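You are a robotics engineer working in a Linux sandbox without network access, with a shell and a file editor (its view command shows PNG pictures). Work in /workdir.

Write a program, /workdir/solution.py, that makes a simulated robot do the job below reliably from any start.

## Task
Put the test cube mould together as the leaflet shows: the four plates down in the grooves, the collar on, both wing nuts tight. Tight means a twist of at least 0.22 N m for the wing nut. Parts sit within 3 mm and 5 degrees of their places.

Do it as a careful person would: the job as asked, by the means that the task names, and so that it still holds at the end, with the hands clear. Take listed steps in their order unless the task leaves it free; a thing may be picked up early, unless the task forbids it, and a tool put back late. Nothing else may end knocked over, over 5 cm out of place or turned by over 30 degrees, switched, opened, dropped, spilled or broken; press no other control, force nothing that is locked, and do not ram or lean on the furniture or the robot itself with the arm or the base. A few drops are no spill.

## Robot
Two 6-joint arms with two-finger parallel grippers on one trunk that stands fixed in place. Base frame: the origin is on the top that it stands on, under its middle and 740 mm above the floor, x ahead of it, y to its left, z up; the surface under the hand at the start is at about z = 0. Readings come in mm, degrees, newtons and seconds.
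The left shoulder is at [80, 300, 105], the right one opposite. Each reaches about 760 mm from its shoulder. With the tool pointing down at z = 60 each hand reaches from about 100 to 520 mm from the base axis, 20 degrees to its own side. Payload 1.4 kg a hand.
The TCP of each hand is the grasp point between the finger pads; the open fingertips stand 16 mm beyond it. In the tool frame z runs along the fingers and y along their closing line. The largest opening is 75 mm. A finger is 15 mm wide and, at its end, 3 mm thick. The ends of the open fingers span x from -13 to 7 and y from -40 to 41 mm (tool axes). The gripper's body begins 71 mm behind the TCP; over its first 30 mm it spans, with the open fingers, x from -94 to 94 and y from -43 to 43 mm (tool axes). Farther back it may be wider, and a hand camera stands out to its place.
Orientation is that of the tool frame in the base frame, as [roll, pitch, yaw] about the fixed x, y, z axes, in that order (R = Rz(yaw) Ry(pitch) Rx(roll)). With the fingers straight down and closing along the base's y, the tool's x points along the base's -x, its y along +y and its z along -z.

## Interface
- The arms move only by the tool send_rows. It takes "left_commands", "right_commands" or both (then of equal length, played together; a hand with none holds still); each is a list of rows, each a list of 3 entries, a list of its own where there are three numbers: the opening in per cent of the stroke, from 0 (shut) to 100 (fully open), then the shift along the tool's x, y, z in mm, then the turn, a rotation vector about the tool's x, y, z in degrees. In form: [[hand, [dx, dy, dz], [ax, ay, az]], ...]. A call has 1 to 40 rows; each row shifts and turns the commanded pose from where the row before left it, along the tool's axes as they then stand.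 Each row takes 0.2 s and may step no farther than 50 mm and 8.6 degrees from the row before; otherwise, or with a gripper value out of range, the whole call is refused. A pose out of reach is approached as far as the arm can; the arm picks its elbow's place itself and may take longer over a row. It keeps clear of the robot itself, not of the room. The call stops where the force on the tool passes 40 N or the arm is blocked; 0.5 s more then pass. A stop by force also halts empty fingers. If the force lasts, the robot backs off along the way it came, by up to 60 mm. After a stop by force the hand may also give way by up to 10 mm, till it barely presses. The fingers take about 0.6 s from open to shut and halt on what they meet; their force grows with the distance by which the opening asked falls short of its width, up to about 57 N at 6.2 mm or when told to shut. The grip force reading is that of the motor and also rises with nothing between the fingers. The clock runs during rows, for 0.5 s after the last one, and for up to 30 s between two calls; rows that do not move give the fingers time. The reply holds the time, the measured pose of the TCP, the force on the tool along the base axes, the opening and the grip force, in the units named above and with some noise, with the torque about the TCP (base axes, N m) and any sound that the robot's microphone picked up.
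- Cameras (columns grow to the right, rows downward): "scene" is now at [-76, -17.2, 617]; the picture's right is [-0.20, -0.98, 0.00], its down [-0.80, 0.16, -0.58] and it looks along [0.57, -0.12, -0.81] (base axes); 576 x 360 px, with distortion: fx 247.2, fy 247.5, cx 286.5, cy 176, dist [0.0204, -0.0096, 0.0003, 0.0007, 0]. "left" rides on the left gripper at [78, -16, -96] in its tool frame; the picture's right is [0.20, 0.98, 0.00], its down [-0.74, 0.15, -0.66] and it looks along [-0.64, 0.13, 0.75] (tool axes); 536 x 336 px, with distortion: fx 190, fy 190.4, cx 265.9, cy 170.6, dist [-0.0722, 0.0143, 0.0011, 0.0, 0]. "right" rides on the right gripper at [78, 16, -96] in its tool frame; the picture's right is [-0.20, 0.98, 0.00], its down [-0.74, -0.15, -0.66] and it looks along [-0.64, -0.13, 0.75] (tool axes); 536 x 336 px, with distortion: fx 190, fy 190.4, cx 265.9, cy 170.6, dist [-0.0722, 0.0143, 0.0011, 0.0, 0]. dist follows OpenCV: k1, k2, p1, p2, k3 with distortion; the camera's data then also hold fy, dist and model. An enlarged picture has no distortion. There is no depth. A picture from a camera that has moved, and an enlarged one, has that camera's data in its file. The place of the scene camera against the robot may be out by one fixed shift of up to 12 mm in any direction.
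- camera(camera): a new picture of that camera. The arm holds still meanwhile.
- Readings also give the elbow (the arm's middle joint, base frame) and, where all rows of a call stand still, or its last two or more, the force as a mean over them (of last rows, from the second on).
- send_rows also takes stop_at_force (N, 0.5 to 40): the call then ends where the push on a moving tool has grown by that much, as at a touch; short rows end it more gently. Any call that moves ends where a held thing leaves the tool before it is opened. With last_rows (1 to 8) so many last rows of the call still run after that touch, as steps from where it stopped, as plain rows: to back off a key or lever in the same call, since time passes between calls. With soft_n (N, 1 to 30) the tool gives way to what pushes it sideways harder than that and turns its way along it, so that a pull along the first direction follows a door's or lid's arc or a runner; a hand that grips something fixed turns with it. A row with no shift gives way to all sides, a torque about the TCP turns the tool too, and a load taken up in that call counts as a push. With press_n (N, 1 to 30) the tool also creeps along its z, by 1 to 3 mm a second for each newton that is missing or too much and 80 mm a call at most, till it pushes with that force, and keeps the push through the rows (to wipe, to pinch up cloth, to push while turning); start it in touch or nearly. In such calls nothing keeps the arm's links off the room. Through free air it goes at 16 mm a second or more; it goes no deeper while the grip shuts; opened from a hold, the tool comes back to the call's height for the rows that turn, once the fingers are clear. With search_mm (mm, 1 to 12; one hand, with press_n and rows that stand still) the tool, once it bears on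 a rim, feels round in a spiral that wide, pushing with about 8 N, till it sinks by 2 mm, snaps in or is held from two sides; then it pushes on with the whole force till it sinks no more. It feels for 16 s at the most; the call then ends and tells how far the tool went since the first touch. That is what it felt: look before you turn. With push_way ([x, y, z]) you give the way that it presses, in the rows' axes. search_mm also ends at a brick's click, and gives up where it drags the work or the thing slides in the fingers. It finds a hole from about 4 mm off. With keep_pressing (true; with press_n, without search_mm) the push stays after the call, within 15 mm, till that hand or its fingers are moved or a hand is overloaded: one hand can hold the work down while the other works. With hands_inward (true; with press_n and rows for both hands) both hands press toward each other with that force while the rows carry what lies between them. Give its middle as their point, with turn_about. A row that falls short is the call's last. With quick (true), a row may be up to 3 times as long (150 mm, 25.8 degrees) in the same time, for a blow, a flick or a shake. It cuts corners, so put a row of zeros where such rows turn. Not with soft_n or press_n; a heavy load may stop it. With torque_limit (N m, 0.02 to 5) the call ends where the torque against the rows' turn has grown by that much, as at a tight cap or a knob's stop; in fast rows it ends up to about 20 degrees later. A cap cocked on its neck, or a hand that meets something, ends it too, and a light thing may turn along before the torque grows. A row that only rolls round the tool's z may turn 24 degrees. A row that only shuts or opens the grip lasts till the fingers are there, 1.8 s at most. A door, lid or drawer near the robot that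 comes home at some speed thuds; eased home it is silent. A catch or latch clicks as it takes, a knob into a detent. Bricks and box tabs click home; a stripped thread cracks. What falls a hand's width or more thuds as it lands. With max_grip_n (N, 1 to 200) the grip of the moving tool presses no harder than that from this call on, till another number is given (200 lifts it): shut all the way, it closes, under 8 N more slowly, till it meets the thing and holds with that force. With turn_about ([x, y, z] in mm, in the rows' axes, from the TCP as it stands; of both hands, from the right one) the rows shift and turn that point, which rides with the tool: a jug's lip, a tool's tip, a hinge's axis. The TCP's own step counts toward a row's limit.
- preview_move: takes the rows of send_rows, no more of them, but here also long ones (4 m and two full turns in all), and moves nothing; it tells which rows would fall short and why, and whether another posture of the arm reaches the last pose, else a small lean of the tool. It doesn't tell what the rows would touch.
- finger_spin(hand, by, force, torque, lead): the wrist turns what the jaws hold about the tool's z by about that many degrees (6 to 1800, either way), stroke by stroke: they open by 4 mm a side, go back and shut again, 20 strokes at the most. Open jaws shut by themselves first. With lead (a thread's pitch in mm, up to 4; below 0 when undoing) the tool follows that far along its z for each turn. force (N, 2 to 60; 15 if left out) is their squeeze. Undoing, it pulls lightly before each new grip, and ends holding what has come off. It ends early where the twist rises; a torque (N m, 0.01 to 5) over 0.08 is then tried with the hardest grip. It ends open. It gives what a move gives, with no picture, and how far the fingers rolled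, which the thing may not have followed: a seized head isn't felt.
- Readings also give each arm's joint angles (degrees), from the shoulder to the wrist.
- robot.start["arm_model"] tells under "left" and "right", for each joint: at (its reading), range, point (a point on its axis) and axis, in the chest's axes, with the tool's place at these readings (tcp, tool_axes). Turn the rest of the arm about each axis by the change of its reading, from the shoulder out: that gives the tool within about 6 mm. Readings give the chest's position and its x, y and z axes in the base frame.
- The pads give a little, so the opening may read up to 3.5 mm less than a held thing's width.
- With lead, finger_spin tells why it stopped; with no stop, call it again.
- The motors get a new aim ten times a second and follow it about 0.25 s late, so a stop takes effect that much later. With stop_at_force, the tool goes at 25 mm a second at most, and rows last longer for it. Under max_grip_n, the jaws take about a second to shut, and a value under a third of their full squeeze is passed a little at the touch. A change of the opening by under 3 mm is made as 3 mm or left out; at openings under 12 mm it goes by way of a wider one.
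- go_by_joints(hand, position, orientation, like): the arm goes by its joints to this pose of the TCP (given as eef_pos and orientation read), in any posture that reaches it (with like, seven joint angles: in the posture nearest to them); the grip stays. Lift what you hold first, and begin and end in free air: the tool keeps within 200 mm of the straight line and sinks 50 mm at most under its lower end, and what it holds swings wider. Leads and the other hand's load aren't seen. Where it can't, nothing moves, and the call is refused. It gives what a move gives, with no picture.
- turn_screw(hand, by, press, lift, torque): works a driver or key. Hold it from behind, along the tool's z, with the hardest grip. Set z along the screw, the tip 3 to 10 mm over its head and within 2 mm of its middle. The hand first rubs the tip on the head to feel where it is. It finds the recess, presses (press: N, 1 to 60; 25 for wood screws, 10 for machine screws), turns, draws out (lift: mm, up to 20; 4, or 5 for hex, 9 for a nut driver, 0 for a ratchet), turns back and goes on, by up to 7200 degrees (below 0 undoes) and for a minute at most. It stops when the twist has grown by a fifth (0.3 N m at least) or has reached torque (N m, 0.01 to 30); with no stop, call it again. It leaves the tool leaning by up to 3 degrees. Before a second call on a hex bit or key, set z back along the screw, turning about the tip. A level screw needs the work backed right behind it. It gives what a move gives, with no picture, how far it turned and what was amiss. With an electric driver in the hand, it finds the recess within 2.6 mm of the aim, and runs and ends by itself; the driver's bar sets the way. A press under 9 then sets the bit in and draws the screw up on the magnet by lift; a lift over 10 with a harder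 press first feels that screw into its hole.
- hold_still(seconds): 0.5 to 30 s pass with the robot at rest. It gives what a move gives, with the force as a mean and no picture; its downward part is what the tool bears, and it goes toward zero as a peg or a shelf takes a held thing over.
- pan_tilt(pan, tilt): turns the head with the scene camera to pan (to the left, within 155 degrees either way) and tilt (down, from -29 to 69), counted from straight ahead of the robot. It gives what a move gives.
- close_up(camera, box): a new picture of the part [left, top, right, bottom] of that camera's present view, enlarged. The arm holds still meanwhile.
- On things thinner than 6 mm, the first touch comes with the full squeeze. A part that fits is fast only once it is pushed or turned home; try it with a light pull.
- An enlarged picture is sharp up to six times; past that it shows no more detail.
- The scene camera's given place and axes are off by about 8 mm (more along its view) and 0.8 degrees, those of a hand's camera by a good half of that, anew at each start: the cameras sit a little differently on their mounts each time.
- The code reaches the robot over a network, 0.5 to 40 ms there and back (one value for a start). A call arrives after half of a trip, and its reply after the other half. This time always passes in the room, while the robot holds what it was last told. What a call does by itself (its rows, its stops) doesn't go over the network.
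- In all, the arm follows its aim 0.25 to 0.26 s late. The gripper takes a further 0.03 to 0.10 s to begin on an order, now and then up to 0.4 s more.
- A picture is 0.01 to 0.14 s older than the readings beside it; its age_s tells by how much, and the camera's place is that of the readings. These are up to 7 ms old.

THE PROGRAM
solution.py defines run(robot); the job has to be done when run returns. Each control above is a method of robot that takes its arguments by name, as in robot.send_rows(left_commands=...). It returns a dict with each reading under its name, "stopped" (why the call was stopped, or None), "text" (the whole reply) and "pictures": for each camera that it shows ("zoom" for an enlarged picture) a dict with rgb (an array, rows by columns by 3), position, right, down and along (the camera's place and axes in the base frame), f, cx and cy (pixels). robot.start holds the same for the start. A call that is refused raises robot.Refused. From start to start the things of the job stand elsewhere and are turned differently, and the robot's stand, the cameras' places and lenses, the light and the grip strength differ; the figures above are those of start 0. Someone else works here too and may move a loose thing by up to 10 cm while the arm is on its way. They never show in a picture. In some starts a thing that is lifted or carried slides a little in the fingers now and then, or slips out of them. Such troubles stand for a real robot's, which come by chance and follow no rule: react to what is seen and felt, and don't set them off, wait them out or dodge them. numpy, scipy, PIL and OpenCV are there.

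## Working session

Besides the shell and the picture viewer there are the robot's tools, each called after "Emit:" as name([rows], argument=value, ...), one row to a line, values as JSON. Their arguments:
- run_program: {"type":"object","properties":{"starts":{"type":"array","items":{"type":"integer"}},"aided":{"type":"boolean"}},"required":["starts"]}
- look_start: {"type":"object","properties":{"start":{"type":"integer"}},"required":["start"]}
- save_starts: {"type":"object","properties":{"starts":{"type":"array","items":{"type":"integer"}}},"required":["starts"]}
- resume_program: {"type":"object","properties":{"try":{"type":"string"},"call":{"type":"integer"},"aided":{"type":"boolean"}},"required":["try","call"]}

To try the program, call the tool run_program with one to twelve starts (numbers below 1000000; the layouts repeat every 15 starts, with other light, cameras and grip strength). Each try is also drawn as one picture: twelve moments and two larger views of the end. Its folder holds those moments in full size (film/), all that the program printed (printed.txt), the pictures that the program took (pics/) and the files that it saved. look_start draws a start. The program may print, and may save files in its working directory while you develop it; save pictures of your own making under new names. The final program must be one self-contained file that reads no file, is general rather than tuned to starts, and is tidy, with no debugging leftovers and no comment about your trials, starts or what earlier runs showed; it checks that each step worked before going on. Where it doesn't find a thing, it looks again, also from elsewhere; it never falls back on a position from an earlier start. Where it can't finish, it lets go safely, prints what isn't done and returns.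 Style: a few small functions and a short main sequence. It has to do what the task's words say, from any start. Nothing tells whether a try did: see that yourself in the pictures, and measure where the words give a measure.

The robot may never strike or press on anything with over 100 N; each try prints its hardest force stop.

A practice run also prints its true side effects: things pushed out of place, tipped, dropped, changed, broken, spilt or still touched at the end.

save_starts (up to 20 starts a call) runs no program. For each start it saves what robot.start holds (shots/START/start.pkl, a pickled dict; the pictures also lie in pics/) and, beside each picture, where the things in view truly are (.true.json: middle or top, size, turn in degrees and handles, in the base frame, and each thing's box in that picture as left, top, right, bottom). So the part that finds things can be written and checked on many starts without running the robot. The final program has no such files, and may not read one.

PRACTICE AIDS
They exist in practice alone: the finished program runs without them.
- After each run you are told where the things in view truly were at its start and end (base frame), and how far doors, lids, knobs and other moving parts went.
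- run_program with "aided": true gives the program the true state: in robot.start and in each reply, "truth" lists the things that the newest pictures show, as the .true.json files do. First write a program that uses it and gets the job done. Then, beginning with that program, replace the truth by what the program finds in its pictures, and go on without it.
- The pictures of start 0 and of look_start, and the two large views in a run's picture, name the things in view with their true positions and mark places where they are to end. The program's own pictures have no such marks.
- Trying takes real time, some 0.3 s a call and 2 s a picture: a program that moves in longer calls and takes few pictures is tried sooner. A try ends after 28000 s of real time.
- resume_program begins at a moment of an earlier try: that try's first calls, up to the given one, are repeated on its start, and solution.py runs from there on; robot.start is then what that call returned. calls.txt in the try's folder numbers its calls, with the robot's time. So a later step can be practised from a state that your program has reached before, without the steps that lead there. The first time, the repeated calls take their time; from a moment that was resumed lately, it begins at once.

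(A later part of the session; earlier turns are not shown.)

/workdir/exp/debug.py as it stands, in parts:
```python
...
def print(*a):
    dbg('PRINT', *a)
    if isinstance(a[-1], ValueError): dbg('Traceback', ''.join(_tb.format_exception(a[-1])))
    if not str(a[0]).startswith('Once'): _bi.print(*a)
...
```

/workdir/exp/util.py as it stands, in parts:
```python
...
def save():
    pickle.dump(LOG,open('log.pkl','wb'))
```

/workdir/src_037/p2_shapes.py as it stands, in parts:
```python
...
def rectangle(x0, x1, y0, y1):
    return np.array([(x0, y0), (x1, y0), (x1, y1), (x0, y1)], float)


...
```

```bash
cd /workdir && ls runs/037_start129/pics | head -6; cat runs/037_start129/pics/$(ls runs/037_start129/pics | grep json | sed -n 10p); echo; cat mont.py; cat exp/debug.py; cat tmp/opt.py; cat runs/037_start129/printed.txt | head -30
```

```text
000_left.json
000_left.png
000_right.json
000_right.png
000_scene.json
000_scene.png
{"position": [327.7, 285.6, 461.9], "right": [-0.6414, -0.7213, -0.2614], "down": [-0.7454, 0.6666, -0.0103], "along": [0.1816, 0.1883, -0.9652], "f": 961.8, "cx": -676.4, "cy": 480.9, "age_s": 0.03}
import sys
from PIL import Image
def mont(files, out, cols=2, scale=1.0):
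    ims=[Image.open(f).convert('RGB') for f in files]
    w=max(i.width for i in ims); h=max(i.height for i in ims)
    w=int(w*scale);h=int(h*scale)
    rows=(len(ims)+cols-1)//cols
    M=Image.new('RGB',(w*cols,h*rows))
    for k,i in enumerate(ims):
        M.paste(i.resize((int(i.width*scale),int(i.height*scale)),Image.LANCZOS),((k%cols)*w,(k//cols)*h))
    M.save(out)
if __name__=='__main__':
    mont(sys.argv[4:],sys.argv[1],int(sys.argv[2]),float(sys.argv[3]))


# ---------------------------------------------------------------- DEBUG LAYER (practice only)
import time as _time, pickle as _pickle, os as _os, traceback as _tb, io as _io, builtins as _bi
np.set_printoptions(precision=1, suppress=True, linewidth=200)
_LOG = open('dbg.txt', 'w'); _N = [0]; _CALLS = [0]; _T = [0.]
_os.makedirs('fits', exist_ok=True); _os.makedirs('states', exist_ok=True)
def dbg(*a):
    _bi.print(f'[{_CALLS[0]} t{_T[0]:.0f}]', *a, file=_LOG, flush=True)
def print(*a):
    dbg('PRINT', *a)
    if isinstance(a[-1], ValueError): dbg('Traceback', ''.join(_tb.format_exception(a[-1])))
    if not str(a[0]).startswith('Once'): _bi.print(*a)
def fmt(T):
    r = Rotation.from_matrix(T[:3, :3]).as_euler('xyz', degrees=True)
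    return f'({T[0,3]:.1f},{T[1,3]:.1f},{T[2,3]:.1f}|{r[0]:.1f},{r[1]:.1f},{r[2]:.1f})'
def draw(view, shape, T, others, im=None, colour=(255, 0, 255)):
    if im is None: im = cv2.resize(view.rgb, None, fx=2, fy=2, interpolation=cv2.INTER_CUBIC)
    for u, v in view.project(apply(T, shape.points[seen_edges(view, shape, T, others)])) * 2 + .5:
        cv2.circle(im, (int(u * 8), int(v * 8)), 6, colour, -1, cv2.LINE_AA, 3)
    return im
_best_fit = best_fit; _LASTVIEW = [None, None]
def best_fit(view, shape, others, guesses, spread, *a, **k):
    t0 = _time.time(); fit = _best_fit(view, shape, others, guesses, spread, *a, **k); _N[0] += 1
    name = next((kind.name for kind in KINDS if kind.shape is shape), 'mould' if len(shape.solids) > 7 else 'jaws')
    dbg(f'fit#{_N[0]} {name} sc={fit.score:.2f} su={fit.surprise:.0f} {fmt(fit.T)} d={getattr(fit, "drift", None)} sig={np.sqrt(np.diag(spread))} {_time.time()-t0:.1f}s')
    _pickle.dump(dict(views=[dict(rgb=cv2.imencode('.jpg', v.rgb, [1, 95, cv2.IMWRITE_JPEG_SAMPLING_FACTOR, cv2.IMWRITE_JPEG_SAMPLING_FACTOR_444])[1], f=v.f, cx=v.centre[0], cy=v.centre[1], T=v.T, own=[(s.solids, T) for s, T in v.own]) for v in [view]],
                      shape=([np.float32(s) for s in shape.solids], shape.rims, name), others=[([np.float32(x) for x in s.solids], T) for s, T in others], guesses=guesses, spread=spread, a=a, k=k, T=fit.T), open(f'fits/{_N[0]:03d}.pkl', 'wb'))
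    return fit
def _wrap(cls, name, show):
    f = getattr(cls, name)
    def g(self, *a, **k):
        r = f(self, *a, **k)
        s = show(self, r, *a, **k)
        if s: dbg(s)
        return r
    setattr(cls, name, g)
_wrap(Arm, 'find_fingers', lambda s, r: f'fingers {s.hand} {r} {s.mount_error}')
_wrap(Arm, 'swing', lambda s, r, c: f'swing {s.hand} n={len(c)} to {c[-1]} miss {s.posture() - c[-1]}')
_wrap(Arm, 'settle', lambda s, r, T, *a, **k: f'settle {s.hand} {fmt(T)} miss {difference(s.tool(), T, apply(T, TOUCH))}')
_wrap(Arm, 'line', lambda s, r, T, *a, **k: f'  line {s.hand} {k or ""} miss {difference(s.tool(), T, apply(T, TOUCH))} F={np.array(_LAST[0].get(s.hand + "_ft_force"))} w={s.width} {s.stopped or ""}')
_wrap(Arm, 'grip', lambda s, r, o: f'grip {s.hand} {o} -> {s.width} force {_LAST[0].get(s.hand + "_gripper_force")}')
_wrap(Bench, 'candidates', lambda s, r, arm, view, kind, *a: f'cand {kind.name} ' + ' '.join(fmt(T) for T in r[:4]) if r else '')
_wrap(Bench, 'survey', lambda s, r: 'SURVEY ' + ' '.join(f'{t.kind.name}{t.middle.round()}' for t in s.things))
def _show(a):
    return fmt(a) if isinstance(a, np.ndarray) and a.shape == (4, 4) else a.hand if isinstance(a, Arm) else f'{a.kind.name}{fmt(a.T)}' if isinstance(a, Thing) else \
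        next((f'g{k.grasps.index(a)}' for k in KINDS if a in k.grasps), 'g?') if isinstance(a, Grasp) else f'{a:.1f}' if isinstance(a, float) else getattr(a, '__name__', '')
_next_move = next_move
def next_move(*a):
    t0 = _time.time(); r = _next_move(*a); dbg('PLAN', *map(_show, r), f'{_time.time()-t0:.1f}s'); return r
def _trace(name):
    f = globals()[name]
    def g(*a, **k):
        dbg(name.upper(), *map(_show, a)); t0 = _time.time(); r = f(*a, **k)
        if name in ('hunt', 'inspect', 'face', 'rummage'): dbg(name, 'gives', f'{r[0].score:.2f} {fmt(r[0].T)}' if isinstance(r, tuple) else _show(r), f'{_time.time()-t0:.1f}s')
        return r
    g.__name__ = name; globals()[name] = g
for _n in ('hunt', 'release', 'put_away'): _trace(_n)
_traces = traces
def traces(*a): r = _traces(*a); dbg('traces', a[1].hand, *[c[0, :2].round() for c in r][:12]); return r
_verdict = Inquest.verdict
def verdict(self, twin):
    t0 = _time.time(); r = _verdict(self, twin); _N[0] += 1
    dbg(f'VERDICT#{_N[0]} at {self.centres[0]} merit {r[0]:.2f} score {r[1].score:.2f} {fmt(r[1].T)} mid {apply(r[1].T, self.shape.middle)} {_time.time()-t0:.1f}s')
    _pickle.dump(dict(views=[dict(rgb=cv2.imencode('.jpg', v.rgb, [1, 95, cv2.IMWRITE_JPEG_SAMPLING_FACTOR, cv2.IMWRITE_JPEG_SAMPLING_FACTOR_444])[1], f=v.f, cx=v.centre[0], cy=v.centre[1], T=v.T, own=[(s.solids, T) for s, T in v.own], like=np.int8(t.likeness * 100)) for t in self.testimonies for v in [t.view]],
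                      shape=([], [], next(k.name for k in KINDS if k.shape is self.shape)), others=[([np.float32(x) for x in s.solids], T) for s, T in self.others], centres=self.centres, T=r[1].T), open(f'fits/{_N[0]:03d}.pkl', 'wb'))
    return r
Inquest.verdict = verdict
_corner_first = corner_first
def corner_first(arm, fitting, seat):
    f = arm.follow
    def g(q, **k):
        if len(q) < 70 or not SPLIT: return f(q, **k)
        tr = []
        for a, b in zip(SPLIT, SPLIT[1:]):
            r = f(q[a:b], rest=0, **k); tr.append(np.r_[six(held_against(arm, seat)), np.array(_LAST[0].get(arm.hand + '_ft_force')) @ seat[:3, :3]])
        dbg('corner trace\n', np.array(tr)); return r
    arm.follow = g
    try: _corner_first(arm, fitting, seat)
    finally: del arm.follow
    dbg('CORNER', six(held_against(arm, seat)) - (0, 0, fitting.entry, 0, 0, 0))
SPLIT = (0, 38, 78)
_Trouble_init = Trouble.__init__
def _ti(self, *a): dbg('TROUBLE', *a); _Trouble_init(self, *a)
Trouble.__init__ = _ti
_look_at_held = look_at_held
def look_at_held(bench, arm, *a, **k):
    h = arm.hold; r = _look_at_held(bench, arm, *a, **k); dbg('held moved', difference(arm.hold, h, TOUCH), 'w', arm.width); return r
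def six(P): return np.r_[P[:3, 3], rotvec(P)]
_work_down = work_down
def work_down(arm, fitting, seat, until):
    f = arm.follow; tr = []
    def show(): tr.append(six(held_against(arm, seat)) - (0, 0, fitting.entry, 0, 0, 0))
    def g(*a, **k): r = f(*a, **k); show(); return r
    show(); arm.follow = g
    try: r = _work_down(arm, fitting, seat, until)
    finally: del arm.follow
    dbg(f'WORK {fitting.kind.name} to {until} {r} z={np.array(tr)[:, 2]} first={tr[0]} last={tr[-1]}'); return r
_sight = sight
def sight(bench, arm, place):
    r = _sight(bench, arm, place); dbg('SIGHT', six(held_against(arm, r)), 'ekf', six(held_against(arm, bench.mould.T @ place))); return r
_correct_depth = correct_depth
def correct_depth(arm, seat, height):
    _correct_depth(arm, seat, height); dbg('DEPTH', six(held_against(arm, seat)))
_look_at_nut = look_at_nut
def look_at_nut(bench, arm, nut):
    p = nut.place; _look_at_nut(bench, arm, nut); dbg(f'NUT {p[0, 3]:.0f} gap {p[2, 3] - 78:.2f} off', six(inv(bench.mould.T @ p) @ nut.T), _TRUTH[0])
_screw = screw
def screw(arm, T, angle, step, limit):
    tw = lambda: _LAST[0].get(arm.hand + '_ft_torque'); t = tw(); z = arm.tool()[2, 3]; r = _screw(arm, T, angle, step, limit)
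    dbg(f'SCREW {arm.hand} {fmt(T)} want {angle} step {step} -> {r[0]:.1f} {r[1]} twist {t} -> {tw()} dz {arm.tool()[2, 3] - z:.1f} w {arm.width} F={np.array(_LAST[0].get(arm.hand + "_ft_force"))}'); return r
_notches = notches
def notches(*a): r = _notches(*a); dbg(f'notch {r:.2f}'); return r
_OBS = []
_absorb = Estimate.absorb
def absorb(self, arm, thing, fit):
    _OBS.append(dict(n=_N[0], hand=arm.hand, read=arm.read_pose, mount=pose(arm.mount_error) @ arm.mount, eye=arm.eye(), T=fit.T, info=fit.information, kind=thing.kind.name, id=id(thing), cal=arm.calibration.copy(),
                     about=apply(fit.T, thing.shape.middle), score=fit.score, held=arm.held and arm.held.kind.name, way=arm.way))
    _pickle.dump(_OBS, open('obs.pkl', 'wb')); _absorb(self, arm, thing, fit)
Estimate.absorb = absorb
TIME_CAP = 4200; _LAST = [{}]; _TRUTH = ['']
class _Robot:
    def __init__(self, robot): self._r, self.start, self.Refused = robot, robot.start, robot.Refused
    def __getattr__(self, name):
        def call(**k):
            _CALLS[0] += 1
            if _T[0] > TIME_CAP: raise RuntimeError('time cap')
            try: r = getattr(self._r, name)(**k)
            except self.Refused as e:
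                dbg('REFUSED', name, e); raise
            if r.get('truth'): _TRUTH[0] = [(t['name'][:4], t['centre'][2], t['yaw']) for t in r['truth'] if ('nut' in t['name'] or 'collar' in t['name']) and t['centre'][2] > 30]
            if 'time' in r: _T[0] = r['time']; _LAST[0] = r
            if r.get('stopped'): dbg('STOPPED', name, r['stopped'])
            extra = [l for l in r['text'].split('\n') if l and not l.startswith(('time:', 'left_', 'right_', 'chest', 'head')) and 'joints allow' not in l and l != r.get('stopped')]
            if name != 'close_up' and extra: dbg('   text:', name, ' | '.join(extra)[:300])
            return r
        return call
_Bench_init = Bench.__init__; _B = []
def _init(self, robot): _B.append(self); _Bench_init(self, robot)
Bench.__init__ = _init
# ---- saved states, for resume_program
def _named():
    d = {c.__name__: c for c in (Arm, Bench, Thing, Estimate, Shape)}
    d.update({f'turning{i}': g for i, g in enumerate(TURNING_GRASPS)})
    for kind in KINDS:
        d['kind' + kind.name] = kind; d['shape' + kind.name] = kind.shape
        d.update({f'grasp{kind.name}{i}': g for i, g in enumerate(kind.grasps)})
    return d
class _P(_pickle.Pickler):
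    def persistent_id(self, o):
        if isinstance(o, _Robot) or _B and o is _B[0].mishaps: return 'robot'
        if callable(o) and getattr(o, '__name__', '') == 'g': return 'robot'
        if isinstance(o, np.ndarray) and o.dtype == np.uint8 and o.ndim == 3: return ('rgb', o.shape)
        return self.ids.get(id(o))
class _U(_pickle.Unpickler):
    def persistent_load(self, k): return np.zeros(k[1], np.uint8) if isinstance(k, tuple) else self.names[k]
def _save(bench, name, seats, tag=''):
    with open(f'states/{_CALLS[0]:04d}_{name}{len(seats)}{tag}.pkl', 'wb') as f:
        p = _P(f); p.ids = {id(v): k for k, v in _named().items()}; p.dump((bench, name, seats, _N[0], _CALLS[0]))
_fill, _tighten = fill, tighten
def fill(bench, fitting, seats):
    _save(bench, fitting.kind.name, seats)
    n = len(seats); r = _fill(bench, fitting, seats)
    if len(seats) < n: dbg('HOME', fitting.kind.name)
    return r
def tighten(bench):
    _save(bench, 'tighten', []); return _tighten(bench)
_hunt = hunt
def hunt(bench, thing):
    _save(bench, _STAGE[0], _STAGE[1], 'R'); _hunt(bench, thing)
_touch_down = touch_down
def touch_down(arm, T, *a):
    r = _touch_down(arm, T, *a); dbg('TOUCH aim', r[2, 3] - T[2, 3], 'at', round(arm.tool()[2, 3] - T[2, 3], 1)); return r
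_persist = persist; _STAGE = ['', []]
def persist(bench, step, *a):
    _STAGE[:] = (a[0].kind.name, a[1]) if a else ('tighten', []); _persist(bench, step, *a)
def _resume(robot, path):
    u = _U(open(path(robot), 'rb')); u.names = dict(_named(), robot=robot)
    bench, name, left, _N[0], _CALLS[0] = u.load(); _B.append(bench)
    if 'built' not in bench.__dict__:
        upto = [f.kind.name for f in FITTINGS].index(name)
        bench.built = [('metal', POSTS, np.eye(4))] + [(f.kind.colour, f.kind.shape, s) for k, f in enumerate(FITTINGS[:min(upto + 1, 3)]) for s in f.seats
                                                       if k < upto or not any(np.allclose(s, l) for l in left)]
    for a in bench.arms:
        for k, v in dict(in_step=True, slipped=None, angles=inverse(a.hand, a.read_pose)).items(): a.__dict__.setdefault(k, v)
        a.read(a.read_pose)
    for t in bench.things + bench.lost + [a.held for a in bench.arms if a.held]:
        for k, v in Thing(t.kind).__dict__.items(): t.__dict__.setdefault(k, v)
        if not isinstance(t.tries, Counter): t.tries = Counter()
    bench.robot = robot; bench.mishaps = Trouble, robot.Refused, ValueError
    if '_prepare' in globals(): _prepare(robot, bench)
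    names = [f.kind.name for f in FITTINGS] + ['tighten']
    try:
        for fitting in FITTINGS[names.index(name):]:
            persist(bench, fill, fitting, left if fitting.kind.name == name else list(fitting.seats))
            if fitting.kind.name in globals().get('STOP_AFTER', ()): raise Trouble('end of test')
        persist(bench, tighten); print('done')
    except Trouble as t: print('Giving up:', t)
    clear_hands(bench)
_run = run
def run(robot):
    t0 = _time.time()
    try: _resume(_Robot(robot), RESUME) if 'RESUME' in globals() else _run(_Robot(robot))
    except Exception:
        dbg(_tb.format_exc()); _bi.print(_tb.format_exc().split('\n')[-2])
    for t in _B[0].things: dbg('thing', t.kind.name, t.middle, fmt(t.T))
    for a in _B[0].arms: dbg('cal', a.hand, a.calibration, 'gap', a.friction * 10)
    dbg(f'real {_time.time()-t0:.0f}s')
_best_shove = best_shove
def best_shove(*a):
    r = _best_shove(*a); dbg('SHOVE', r[0].hand, fmt(r[1]), r[2]); return r
_roll_level = roll_level
def roll_level(arm): dbg('ROLL_LEVEL'); _roll_level(arm)
TIME_CAP=4800
Once more: the left arm fell short of its aim
Once more: the nut does not go in
Once more: the left arm fell short of its aim
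Once more: the left arm fell short of its aim
Once more: the nut is not where it was
Once more: the left arm fell short of its aim
Once more: no way found to move the nut
Once more: the nut is not found
Once more: the left arm fell short of its aim
Once more: no way found to move the nut
Once more: no way found to move the nut
solution.py:1524: RuntimeWarning: divide by zero encountered in divide
  bench.add(thing, spread_of((1.5, 1.5, 1, 1, 1, 2)) * (1 + thing.kind.wobble) / fit.score, anchor)
solution.py:1524: RuntimeWarning: invalid value encountered in divide
  bench.add(thing, spread_of((1.5, 1.5, 1, 1, 1, 2)) * (1 + thing.kind.wobble) / fit.score, anchor)
Once more: no way found to move the nut
solution.py:871: RuntimeWarning: invalid value encountered in matmul
  return H, H @ self.spread @ H.T + self.UNMODELLED
Once more: cannot convert float NaN to integer
Once more: cannot convert float NaN to integer
Once more: no way found to move the nut
Once more: no way found to move the nut
Giving up: too much has gone wrong. Not done: 1 x nut, tightening the nuts
```

```bash
cd /workdir; cat src/p1_geometry.py | sed -n 20,170p
```

```text
class Trouble(Exception):
    """A step did not work out."""


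# ---------------------------------------------------------------- geometry

def pose(position=(0, 0, 0), rotation=np.eye(3)):
    T = np.eye(4)
    T[:3, :3], T[:3, 3] = rotation, position
    return T


def shift(x=0, y=0, z=0):
    return pose((x, y, z))


def turn(x=0, y=0, z=0):
    """The pose turned by a rotation vector."""
    return pose(rotation=cv2.Rodrigues(np.radians([x, y, z], dtype=float))[0])


def rotvec(T):
    return np.degrees(Rotation.from_matrix(T[:3, :3]).as_rotvec())


def apply(T, points):
    return np.asarray(points, float) @ np.swapaxes(T[..., :3, :3], -1, -2) + (T[..., None, :3, 3] if T.ndim > 2 else T[:3, 3])


def nudge(T, step, about):
    """T shifted by step[:3] and turned by step[3:] about a point."""
    return pose(about + step[:3]) @ turn(*step[3:]) @ pose(-about) @ T


def difference(A, B, about):
    """The step with which nudge takes B to A."""
    D = A @ inv(B)
    return np.r_[apply(D, about) - about, rotvec(D)]


def aligned(T, way, goal, about):
    """T turned about a point by the least turn that takes one direction to another."""
    across = np.cross(way, goal)
    return nudge(T, np.r_[0, 0, 0, unit(across) * np.degrees(np.arctan2(norm(across), np.dot(way, goal)))], about)


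def levelled(T, about):
    """T turned about a point so that its steepest axis stands exactly upright."""
    axis = T[:3, np.abs(T[2, :3]).argmax()]
    return aligned(T, axis, (0, 0, np.sign(axis[2])), about)


def drawn_back(T, by):
    """One tool pose or many, moved upward by so much, but not along the line on which the fingers close."""
    closing, T = T[..., :3, 1], T.copy()
    T[..., :3, 3] += np.asarray(by)[..., None] * unit((0, 0, 1) - closing * closing[..., 2:])
    return T


def poses(positions, rotations):
    T = np.tile(np.eye(4), (len(rotations), 1, 1))
    T[:, :3, :3], T[:, :3, 3] = rotations.as_matrix(), positions
    return T


def shifts(steps):
    return np.eye(4) + np.pad(steps[..., None], ((0, 0), (0, 1), (3, 0)))


def facing_anywhere(chance, count):
    return Rotation.from_euler('z', chance.uniform(0, 2 * np.pi, (count, 1)))


def spread_of(sigmas, T=np.eye(4)):
    """The covariance of a step whose six parts have these uncertainties along the axes of T."""
    axes = np.kron(np.eye(2), T[:3, :3])
    return axes @ np.diag(np.square(sigmas)) @ axes.T


def spread_along(way):
    """The covariance of a shift that is uncertain by this vector alone."""
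    return np.pad(np.outer(way, way), (0, 3))


def unit(v):
    return v / (norm(v, axis=-1, keepdims=True) + 1e-12)


inv, norm = np.linalg.inv, np.linalg.norm


# ---------------------------------------------------------------- kinematics

MIRROR = {'left': 1, 'right': -1}
LOW = np.array([-148., -88, 2, -88, 2, -118])
HIGH = np.array([173., 118, 175, 88, 178, 118])
JOINT_AXIS = (2, 1, 1, 1, 0, 2)
JOINT_ZERO = np.array([0, 0, 90, 90, 90, 0])
JOINT_PLACE = ((0, 0, 0), (20, 0, 0), (0, 0, 264), (245, 0, 60), (0, 0, -73.9), (0, 0, 0))
TOOL = shift(-44, 0, -166.35) @ turn(y=180)


def joint_signs(hand):
    s = MIRROR[hand]
    return np.array([-s, 1, 1, 1, s, s])


def links(hand, q, height=0):
    """The frames of the six links and of the tool, for one posture or many."""
    angles = np.radians((q - JOINT_ZERO) * joint_signs(hand))
    frames = [shift(60, 300 * MIRROR[hand], 105 + height)]
    for j, axis in enumerate(JOINT_AXIS):
        T = np.tile(pose(JOINT_PLACE[j]), q.shape[:-1] + (1, 1))
        a, b = (axis + 1) % 3, (axis + 2) % 3
        T[..., a, a] = T[..., b, b] = np.cos(angles[..., j])
        T[..., b, a], T[..., a, b] = np.sin(angles[..., j]), -np.sin(angles[..., j])
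        frames.append(frames[-1] @ T)
    return frames[1:] + [frames[-1] @ TOOL]


def forward(hand, q):
    return links(hand, q)[-1]


def inverse(hand, T):
    """The posture for one tool pose or many; NaN where it is too far off."""
    W = shift(-60, -300 * MIRROR[hand], -105) @ T @ inv(TOOL)
    swing = np.arctan2(W[..., 1, 3], W[..., 0, 3])
    c, s = np.cos(swing)[..., None], np.sin(swing)[..., None]
    ahead, across = c * W[..., 0, :] + s * W[..., 1, :], c * W[..., 1, :] - s * W[..., 0, :]
    pitch = np.arctan2(ahead[..., 2], W[..., 2, 2])
    r, z = ahead[..., 3] - 20 + 73.9 * np.sin(pitch), W[..., 2, 3] + 73.9 * np.cos(pitch)
    upper, fore = 264, np.hypot(245, 60)
    with np.errstate(invalid='ignore'):
        bend = np.arccos((r**2 + z**2 - upper**2 - fore**2) / (2 * upper * fore))
    shoulder = np.arctan2(r, z) - np.arctan2(fore * np.sin(bend), upper + fore * np.cos(bend))
    elbow = bend - np.arctan2(245, 60)
    roll, spin = -np.arcsin(np.clip(across[..., 2], -1, 1)), np.arctan2(across[..., 0], across[..., 1])
    angles = np.stack([swing, shoulder, elbow, pitch - shoulder - elbow, roll, spin], -1)
    return np.degrees(angles) * joint_signs(hand) + JOINT_ZERO
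```

```bash
cd /workdir && cat > exp/picsheet.py <<'EOF'
import sys,glob,os,json
from PIL import Image,ImageDraw
run,a,b=sys.argv[1],int(sys.argv[2]),int(sys.argv[3]); cols=int(sys.argv[4]) if len(sys.argv)>4 else 5; sc=float(sys.argv[5]) if len(sys.argv)>5 else .55
times={int(l.split()[0]):l.split()[1] for l in open(f'runs/{run}/calls.txt')}
fs=sorted((int(os.path.basename(f).split('_')[0]),f) for f in glob.glob(f'runs/{run}/pics/*.png'))
fs=[(n,f) for n,f in fs if a<=n<=b]
w,h=int(536*sc),int(336*sc)
M=Image.new('RGB',(w*cols,h*((len(fs)+cols-1)//cols)))
for k,(n,f) in enumerate(fs):
    im=Image.open(f).convert('RGB').resize((w,h),Image.LANCZOS); d=ImageDraw.Draw(im); j=json.load(open(f[:-3]+'json'))
    s=f"{n} t{times.get(n)} {[round(x) for x in j['position']]}"
    d.rectangle((0,0,6*len(s)+4,12),fill='black'); d.text((2,0),s,fill='yellow'); M.paste(im,(k%cols*w,k//cols*h))
M.save('tmp/a.png'); print(len(fs),M.size)
EOF
awk '$2>1050 && $2<1900' runs/037_start129/calls.txt | awk '{printf "%s:%d:%s ", $1,$2,substr($4,1,1)}' | fold -w 200
```

```text
428:1050:s 429:1051:s 430:1052:s 431:1053:s 432:1059:s 433:1061:s 434:1063:s 435:1065:s 436:1073:s 437:1075:s 438:1075:c 439:1075:c 440:1077:s 441:1078:s 442:1079:s 443:1081:s 444:1082:s 445:1083:s 44
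6:1084:s 447:1090:s 448:1092:s 449:1094:s 450:1095:s 451:1104:s 452:1105:s 453:1105:c 454:1106:c 455:1107:s 456:1108:s 457:1110:s 458:1111:s 459:1117:s 460:1119:s 461:1121:s 462:1123:s 463:1131:s 464:
1133:s 465:1133:c 466:1133:c 467:1135:s 468:1136:s 469:1137:s 470:1139:s 471:1145:s 472:1146:s 473:1149:s 474:1150:s 475:1158:s 476:1160:s 477:1160:c 478:1160:c 479:1162:s 480:1163:s 481:1165:s 482:11
66:s 483:1167:s 484:1168:s 485:1174:s 486:1176:s 487:1178:s 488:1180:s 489:1188:s 490:1190:s 491:1190:c 492:1190:c 493:1192:s 494:1193:s 495:1195:s 496:1196:s 497:1197:s 498:1203:s 499:1204:s 500:1206
:s 501:1208:s 502:1216:s 503:1218:s 504:1218:c 505:1218:c 506:1220:s 507:1222:s 508:1223:s 509:1225:s 510:1227:s 511:1229:s 512:1236:s 513:1245:s 514:1246:s 515:1246:c 516:1248:s 517:1248:c 518:1250:s
 519:1251:s 520:1252:s 521:1253:s 522:1254:s 523:1256:s 524:1257:s 525:1258:s 526:1259:s 527:1261:s 528:1261:c 529:1276:s 530:1278:s 531:1278:c 532:1281:s 533:1282:s 534:1283:s 535:1284:s 536:1285:s 5
37:1286:s 538:1288:s 539:1289:s 540:1290:s 541:1293:s 542:1301:s 543:1304:s 544:1310:s 545:1310:c 546:1310:c 547:1317:s 548:1317:c 549:1317:c 550:1321:s 551:1321:c 552:1321:c 553:1328:s 554:1328:c 555
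:1328:c 556:1341:s 557:1350:s 558:1350:c 559:1352:s 560:1352:c 561:1354:s 562:1355:s 563:1356:s 564:1358:s 565:1359:s 566:1360:s 567:1361:s 568:1362:s 569:1363:s 570:1366:s 571:1366:c 572:1376:s 573:1
380:s 574:1380:c 575:1382:s 576:1383:c 577:1383:c 578:1385:s 579:1386:s 580:1387:s 581:1387:c 582:1389:s 583:1391:s 584:1399:s 585:1399:c 586:1402:s 587:1403:s 588:1404:s 589:1405:s 590:1405:c 591:140
8:s 592:1409:s 593:1417:s 594:1417:c 595:1420:s 596:1421:s 597:1422:s 598:1423:s 599:1423:c 600:1426:s 601:1427:s 602:1435:s 603:1435:c 604:1438:s 605:1438:c 606:1440:s 607:1441:s 608:1442:s 609:1442:
c 610:1445:s 611:1446:s 612:1454:s 613:1462:s 614:1462:c 615:1466:s 616:1467:s 617:1468:s 618:1468:c 619:1471:s 620:1472:s 621:1480:s 622:1480:c 623:1483:s 624:1485:s 625:1486:s 626:1487:s 627:1487:c 
628:1490:s 629:1491:s 630:1496:s 631:1496:c 632:1499:s 633:1499:c 634:1500:s 635:1502:s 636:1503:s 637:1503:c 638:1506:s 639:1507:s 640:1515:s 641:1523:s 642:1523:c 643:1527:s 644:1528:s 645:1529:s 64
6:1530:s 647:1530:c 648:1533:s 649:1534:s 650:1541:s 651:1541:c 652:1544:s 653:1546:s 654:1547:s 655:1548:s 656:1548:c 657:1551:s 658:1552:s 659:1559:s 660:1559:c 661:1562:s 662:1562:c 663:1564:g 664:
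1566:s 665:1566:c 666:1568:s 667:1568:c 668:1569:c 669:1571:s 670:1572:s 671:1573:s 672:1573:c 673:1575:s 674:1577:s 675:1585:s 676:1585:c 677:1588:s 678:1589:s 679:1591:s 680:1592:s 681:1592:c 682:15
95:s 683:1596:s 684:1604:s 685:1604:c 686:1607:s 687:1609:s 688:1610:s 689:1611:s 690:1611:c 691:1613:s 692:1614:s 693:1623:s 694:1623:c 695:1626:s 696:1626:c 697:1627:s 698:1629:s 699:1630:s 700:1630
:c 701:1633:s 702:1634:s 703:1642:s 704:1642:c 705:1644:s 706:1646:s 707:1646:c 708:1649:s 709:1649:g 710:1657:s 711:1659:s 712:1659:g 713:1660:s 714:1661:g 715:1669:s 716:1673:s 717:1674:s 718:1683:s
 719:1690:s 720:1690:c 721:1690:c 722:1691:c 723:1696:s 724:1696:c 725:1696:c 726:1697:c 727:1706:s 728:1714:s 729:1716:s 730:1725:s 731:1726:s 732:1726:c 733:1726:c 734:1730:s 735:1730:c 736:1730:c 7
37:1730:c 738:1738:s 739:1738:c 740:1738:c 741:1738:c 742:1753:s 743:1761:s 744:1765:s 745:1765:c 746:1765:c 747:1766:c 748:1775:s 749:1777:s 750:1777:c 751:1777:c 752:1778:c 753:1784:s 754:1784:c 755
:1784:c 756:1801:s 757:1807:s 758:1807:c 759:1807:c 760:1807:c 761:1814:s 762:1819:s 763:1819:c 764:1819:c 765:1819:c 766:1825:s 767:1825:c 768:1825:c 769:1834:s 770:1834:c 771:1834:c 772:1844:s 773:1
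852:s 774:1853:s 775:1853:c 776:1853:c 777:1854:c 778:1862:s 779:1866:s 780:1866:c 781:1866:c 782:1866:c 783:1875:s 784:1881:s 785:1889:s 786:1889:c 787:1889:c 788:1889:c 789:1897:s 
```

```bash
cd /workdir && python3 - 037_start129 514 726 7 .42 < exp/picsheet.py
```

```text
50 (1575, 1128)
```

View /workdir/tmp/a.png

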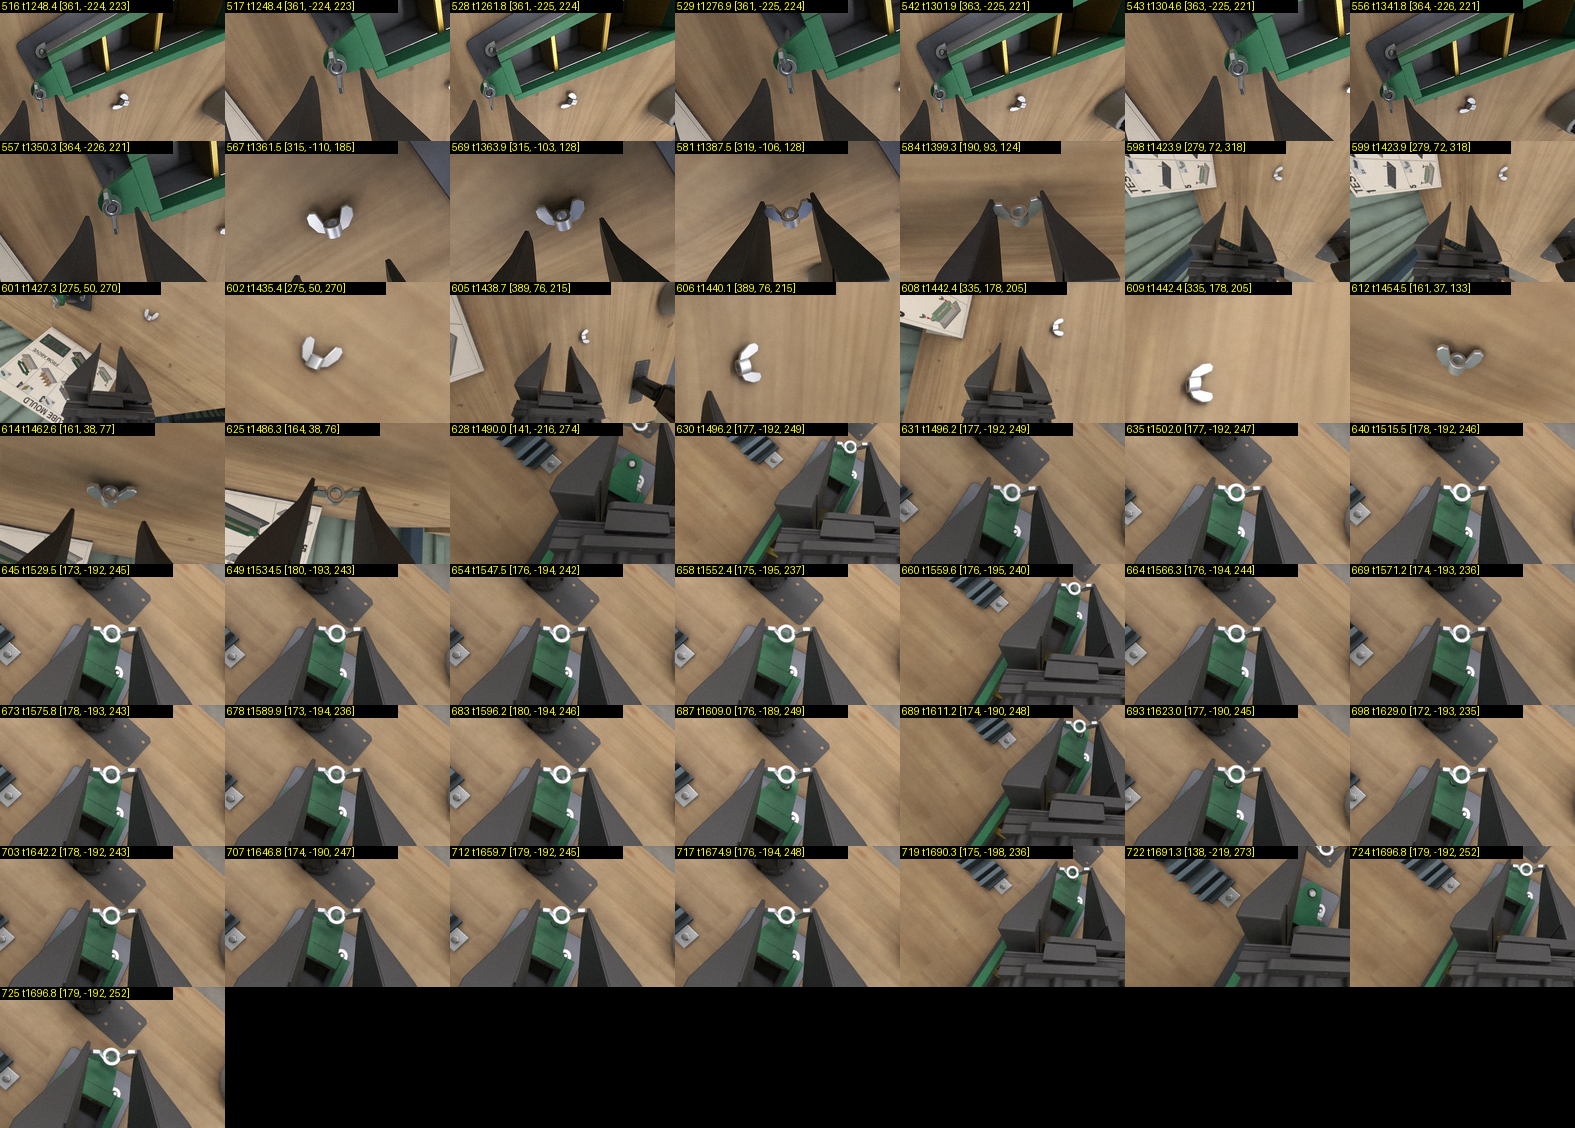

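```bash
cd /workdir && python3 - 037_start129 726 900 7 .42 < exp/picsheet.py; ls runs/037_start129/pics | tail -2; wc -l runs/037_start129/calls.txt; grep -c close_up runs/037_start129/calls.txt; grep close_up runs/037_start129/calls.txt | awk '{print $1}' | head -30 | tr '\n' ' '; echo; ls runs/037_start129/pics | grep zoom.png | head -30 | tr '\n' ' '
```

```text
80 (1575, 1692)
999_zoom.json
999_zoom.png
1581 runs/037_start129/calls.txt
684
3 7 10 11 12 13 14 15 17 18 19 21 22 23 24 27 31 36 37 41 44 45 46 47 51 53 62 65 67 68 
004_zoom.png 009_zoom.png 012_zoom.png 013_zoom.png 014_zoom.png 016_zoom.png 017_zoom.png 018_zoom.png 021_zoom.png 022_zoom.png 023_zoom.png 026_zoom.png 027_zoom.png 028_zoom.png 029_zoom.png 033_zoom.png 039_zoom.png 046_zoom.png 047_zoom.png 053_zoom.png 057_zoom.png 058_zoom.png 059_zoom.png 060_zoom.png 065_zoom.png 068_zoom.png 078_zoom.png 082_zoom.png 085_zoom.png 086_zoom.png 
```

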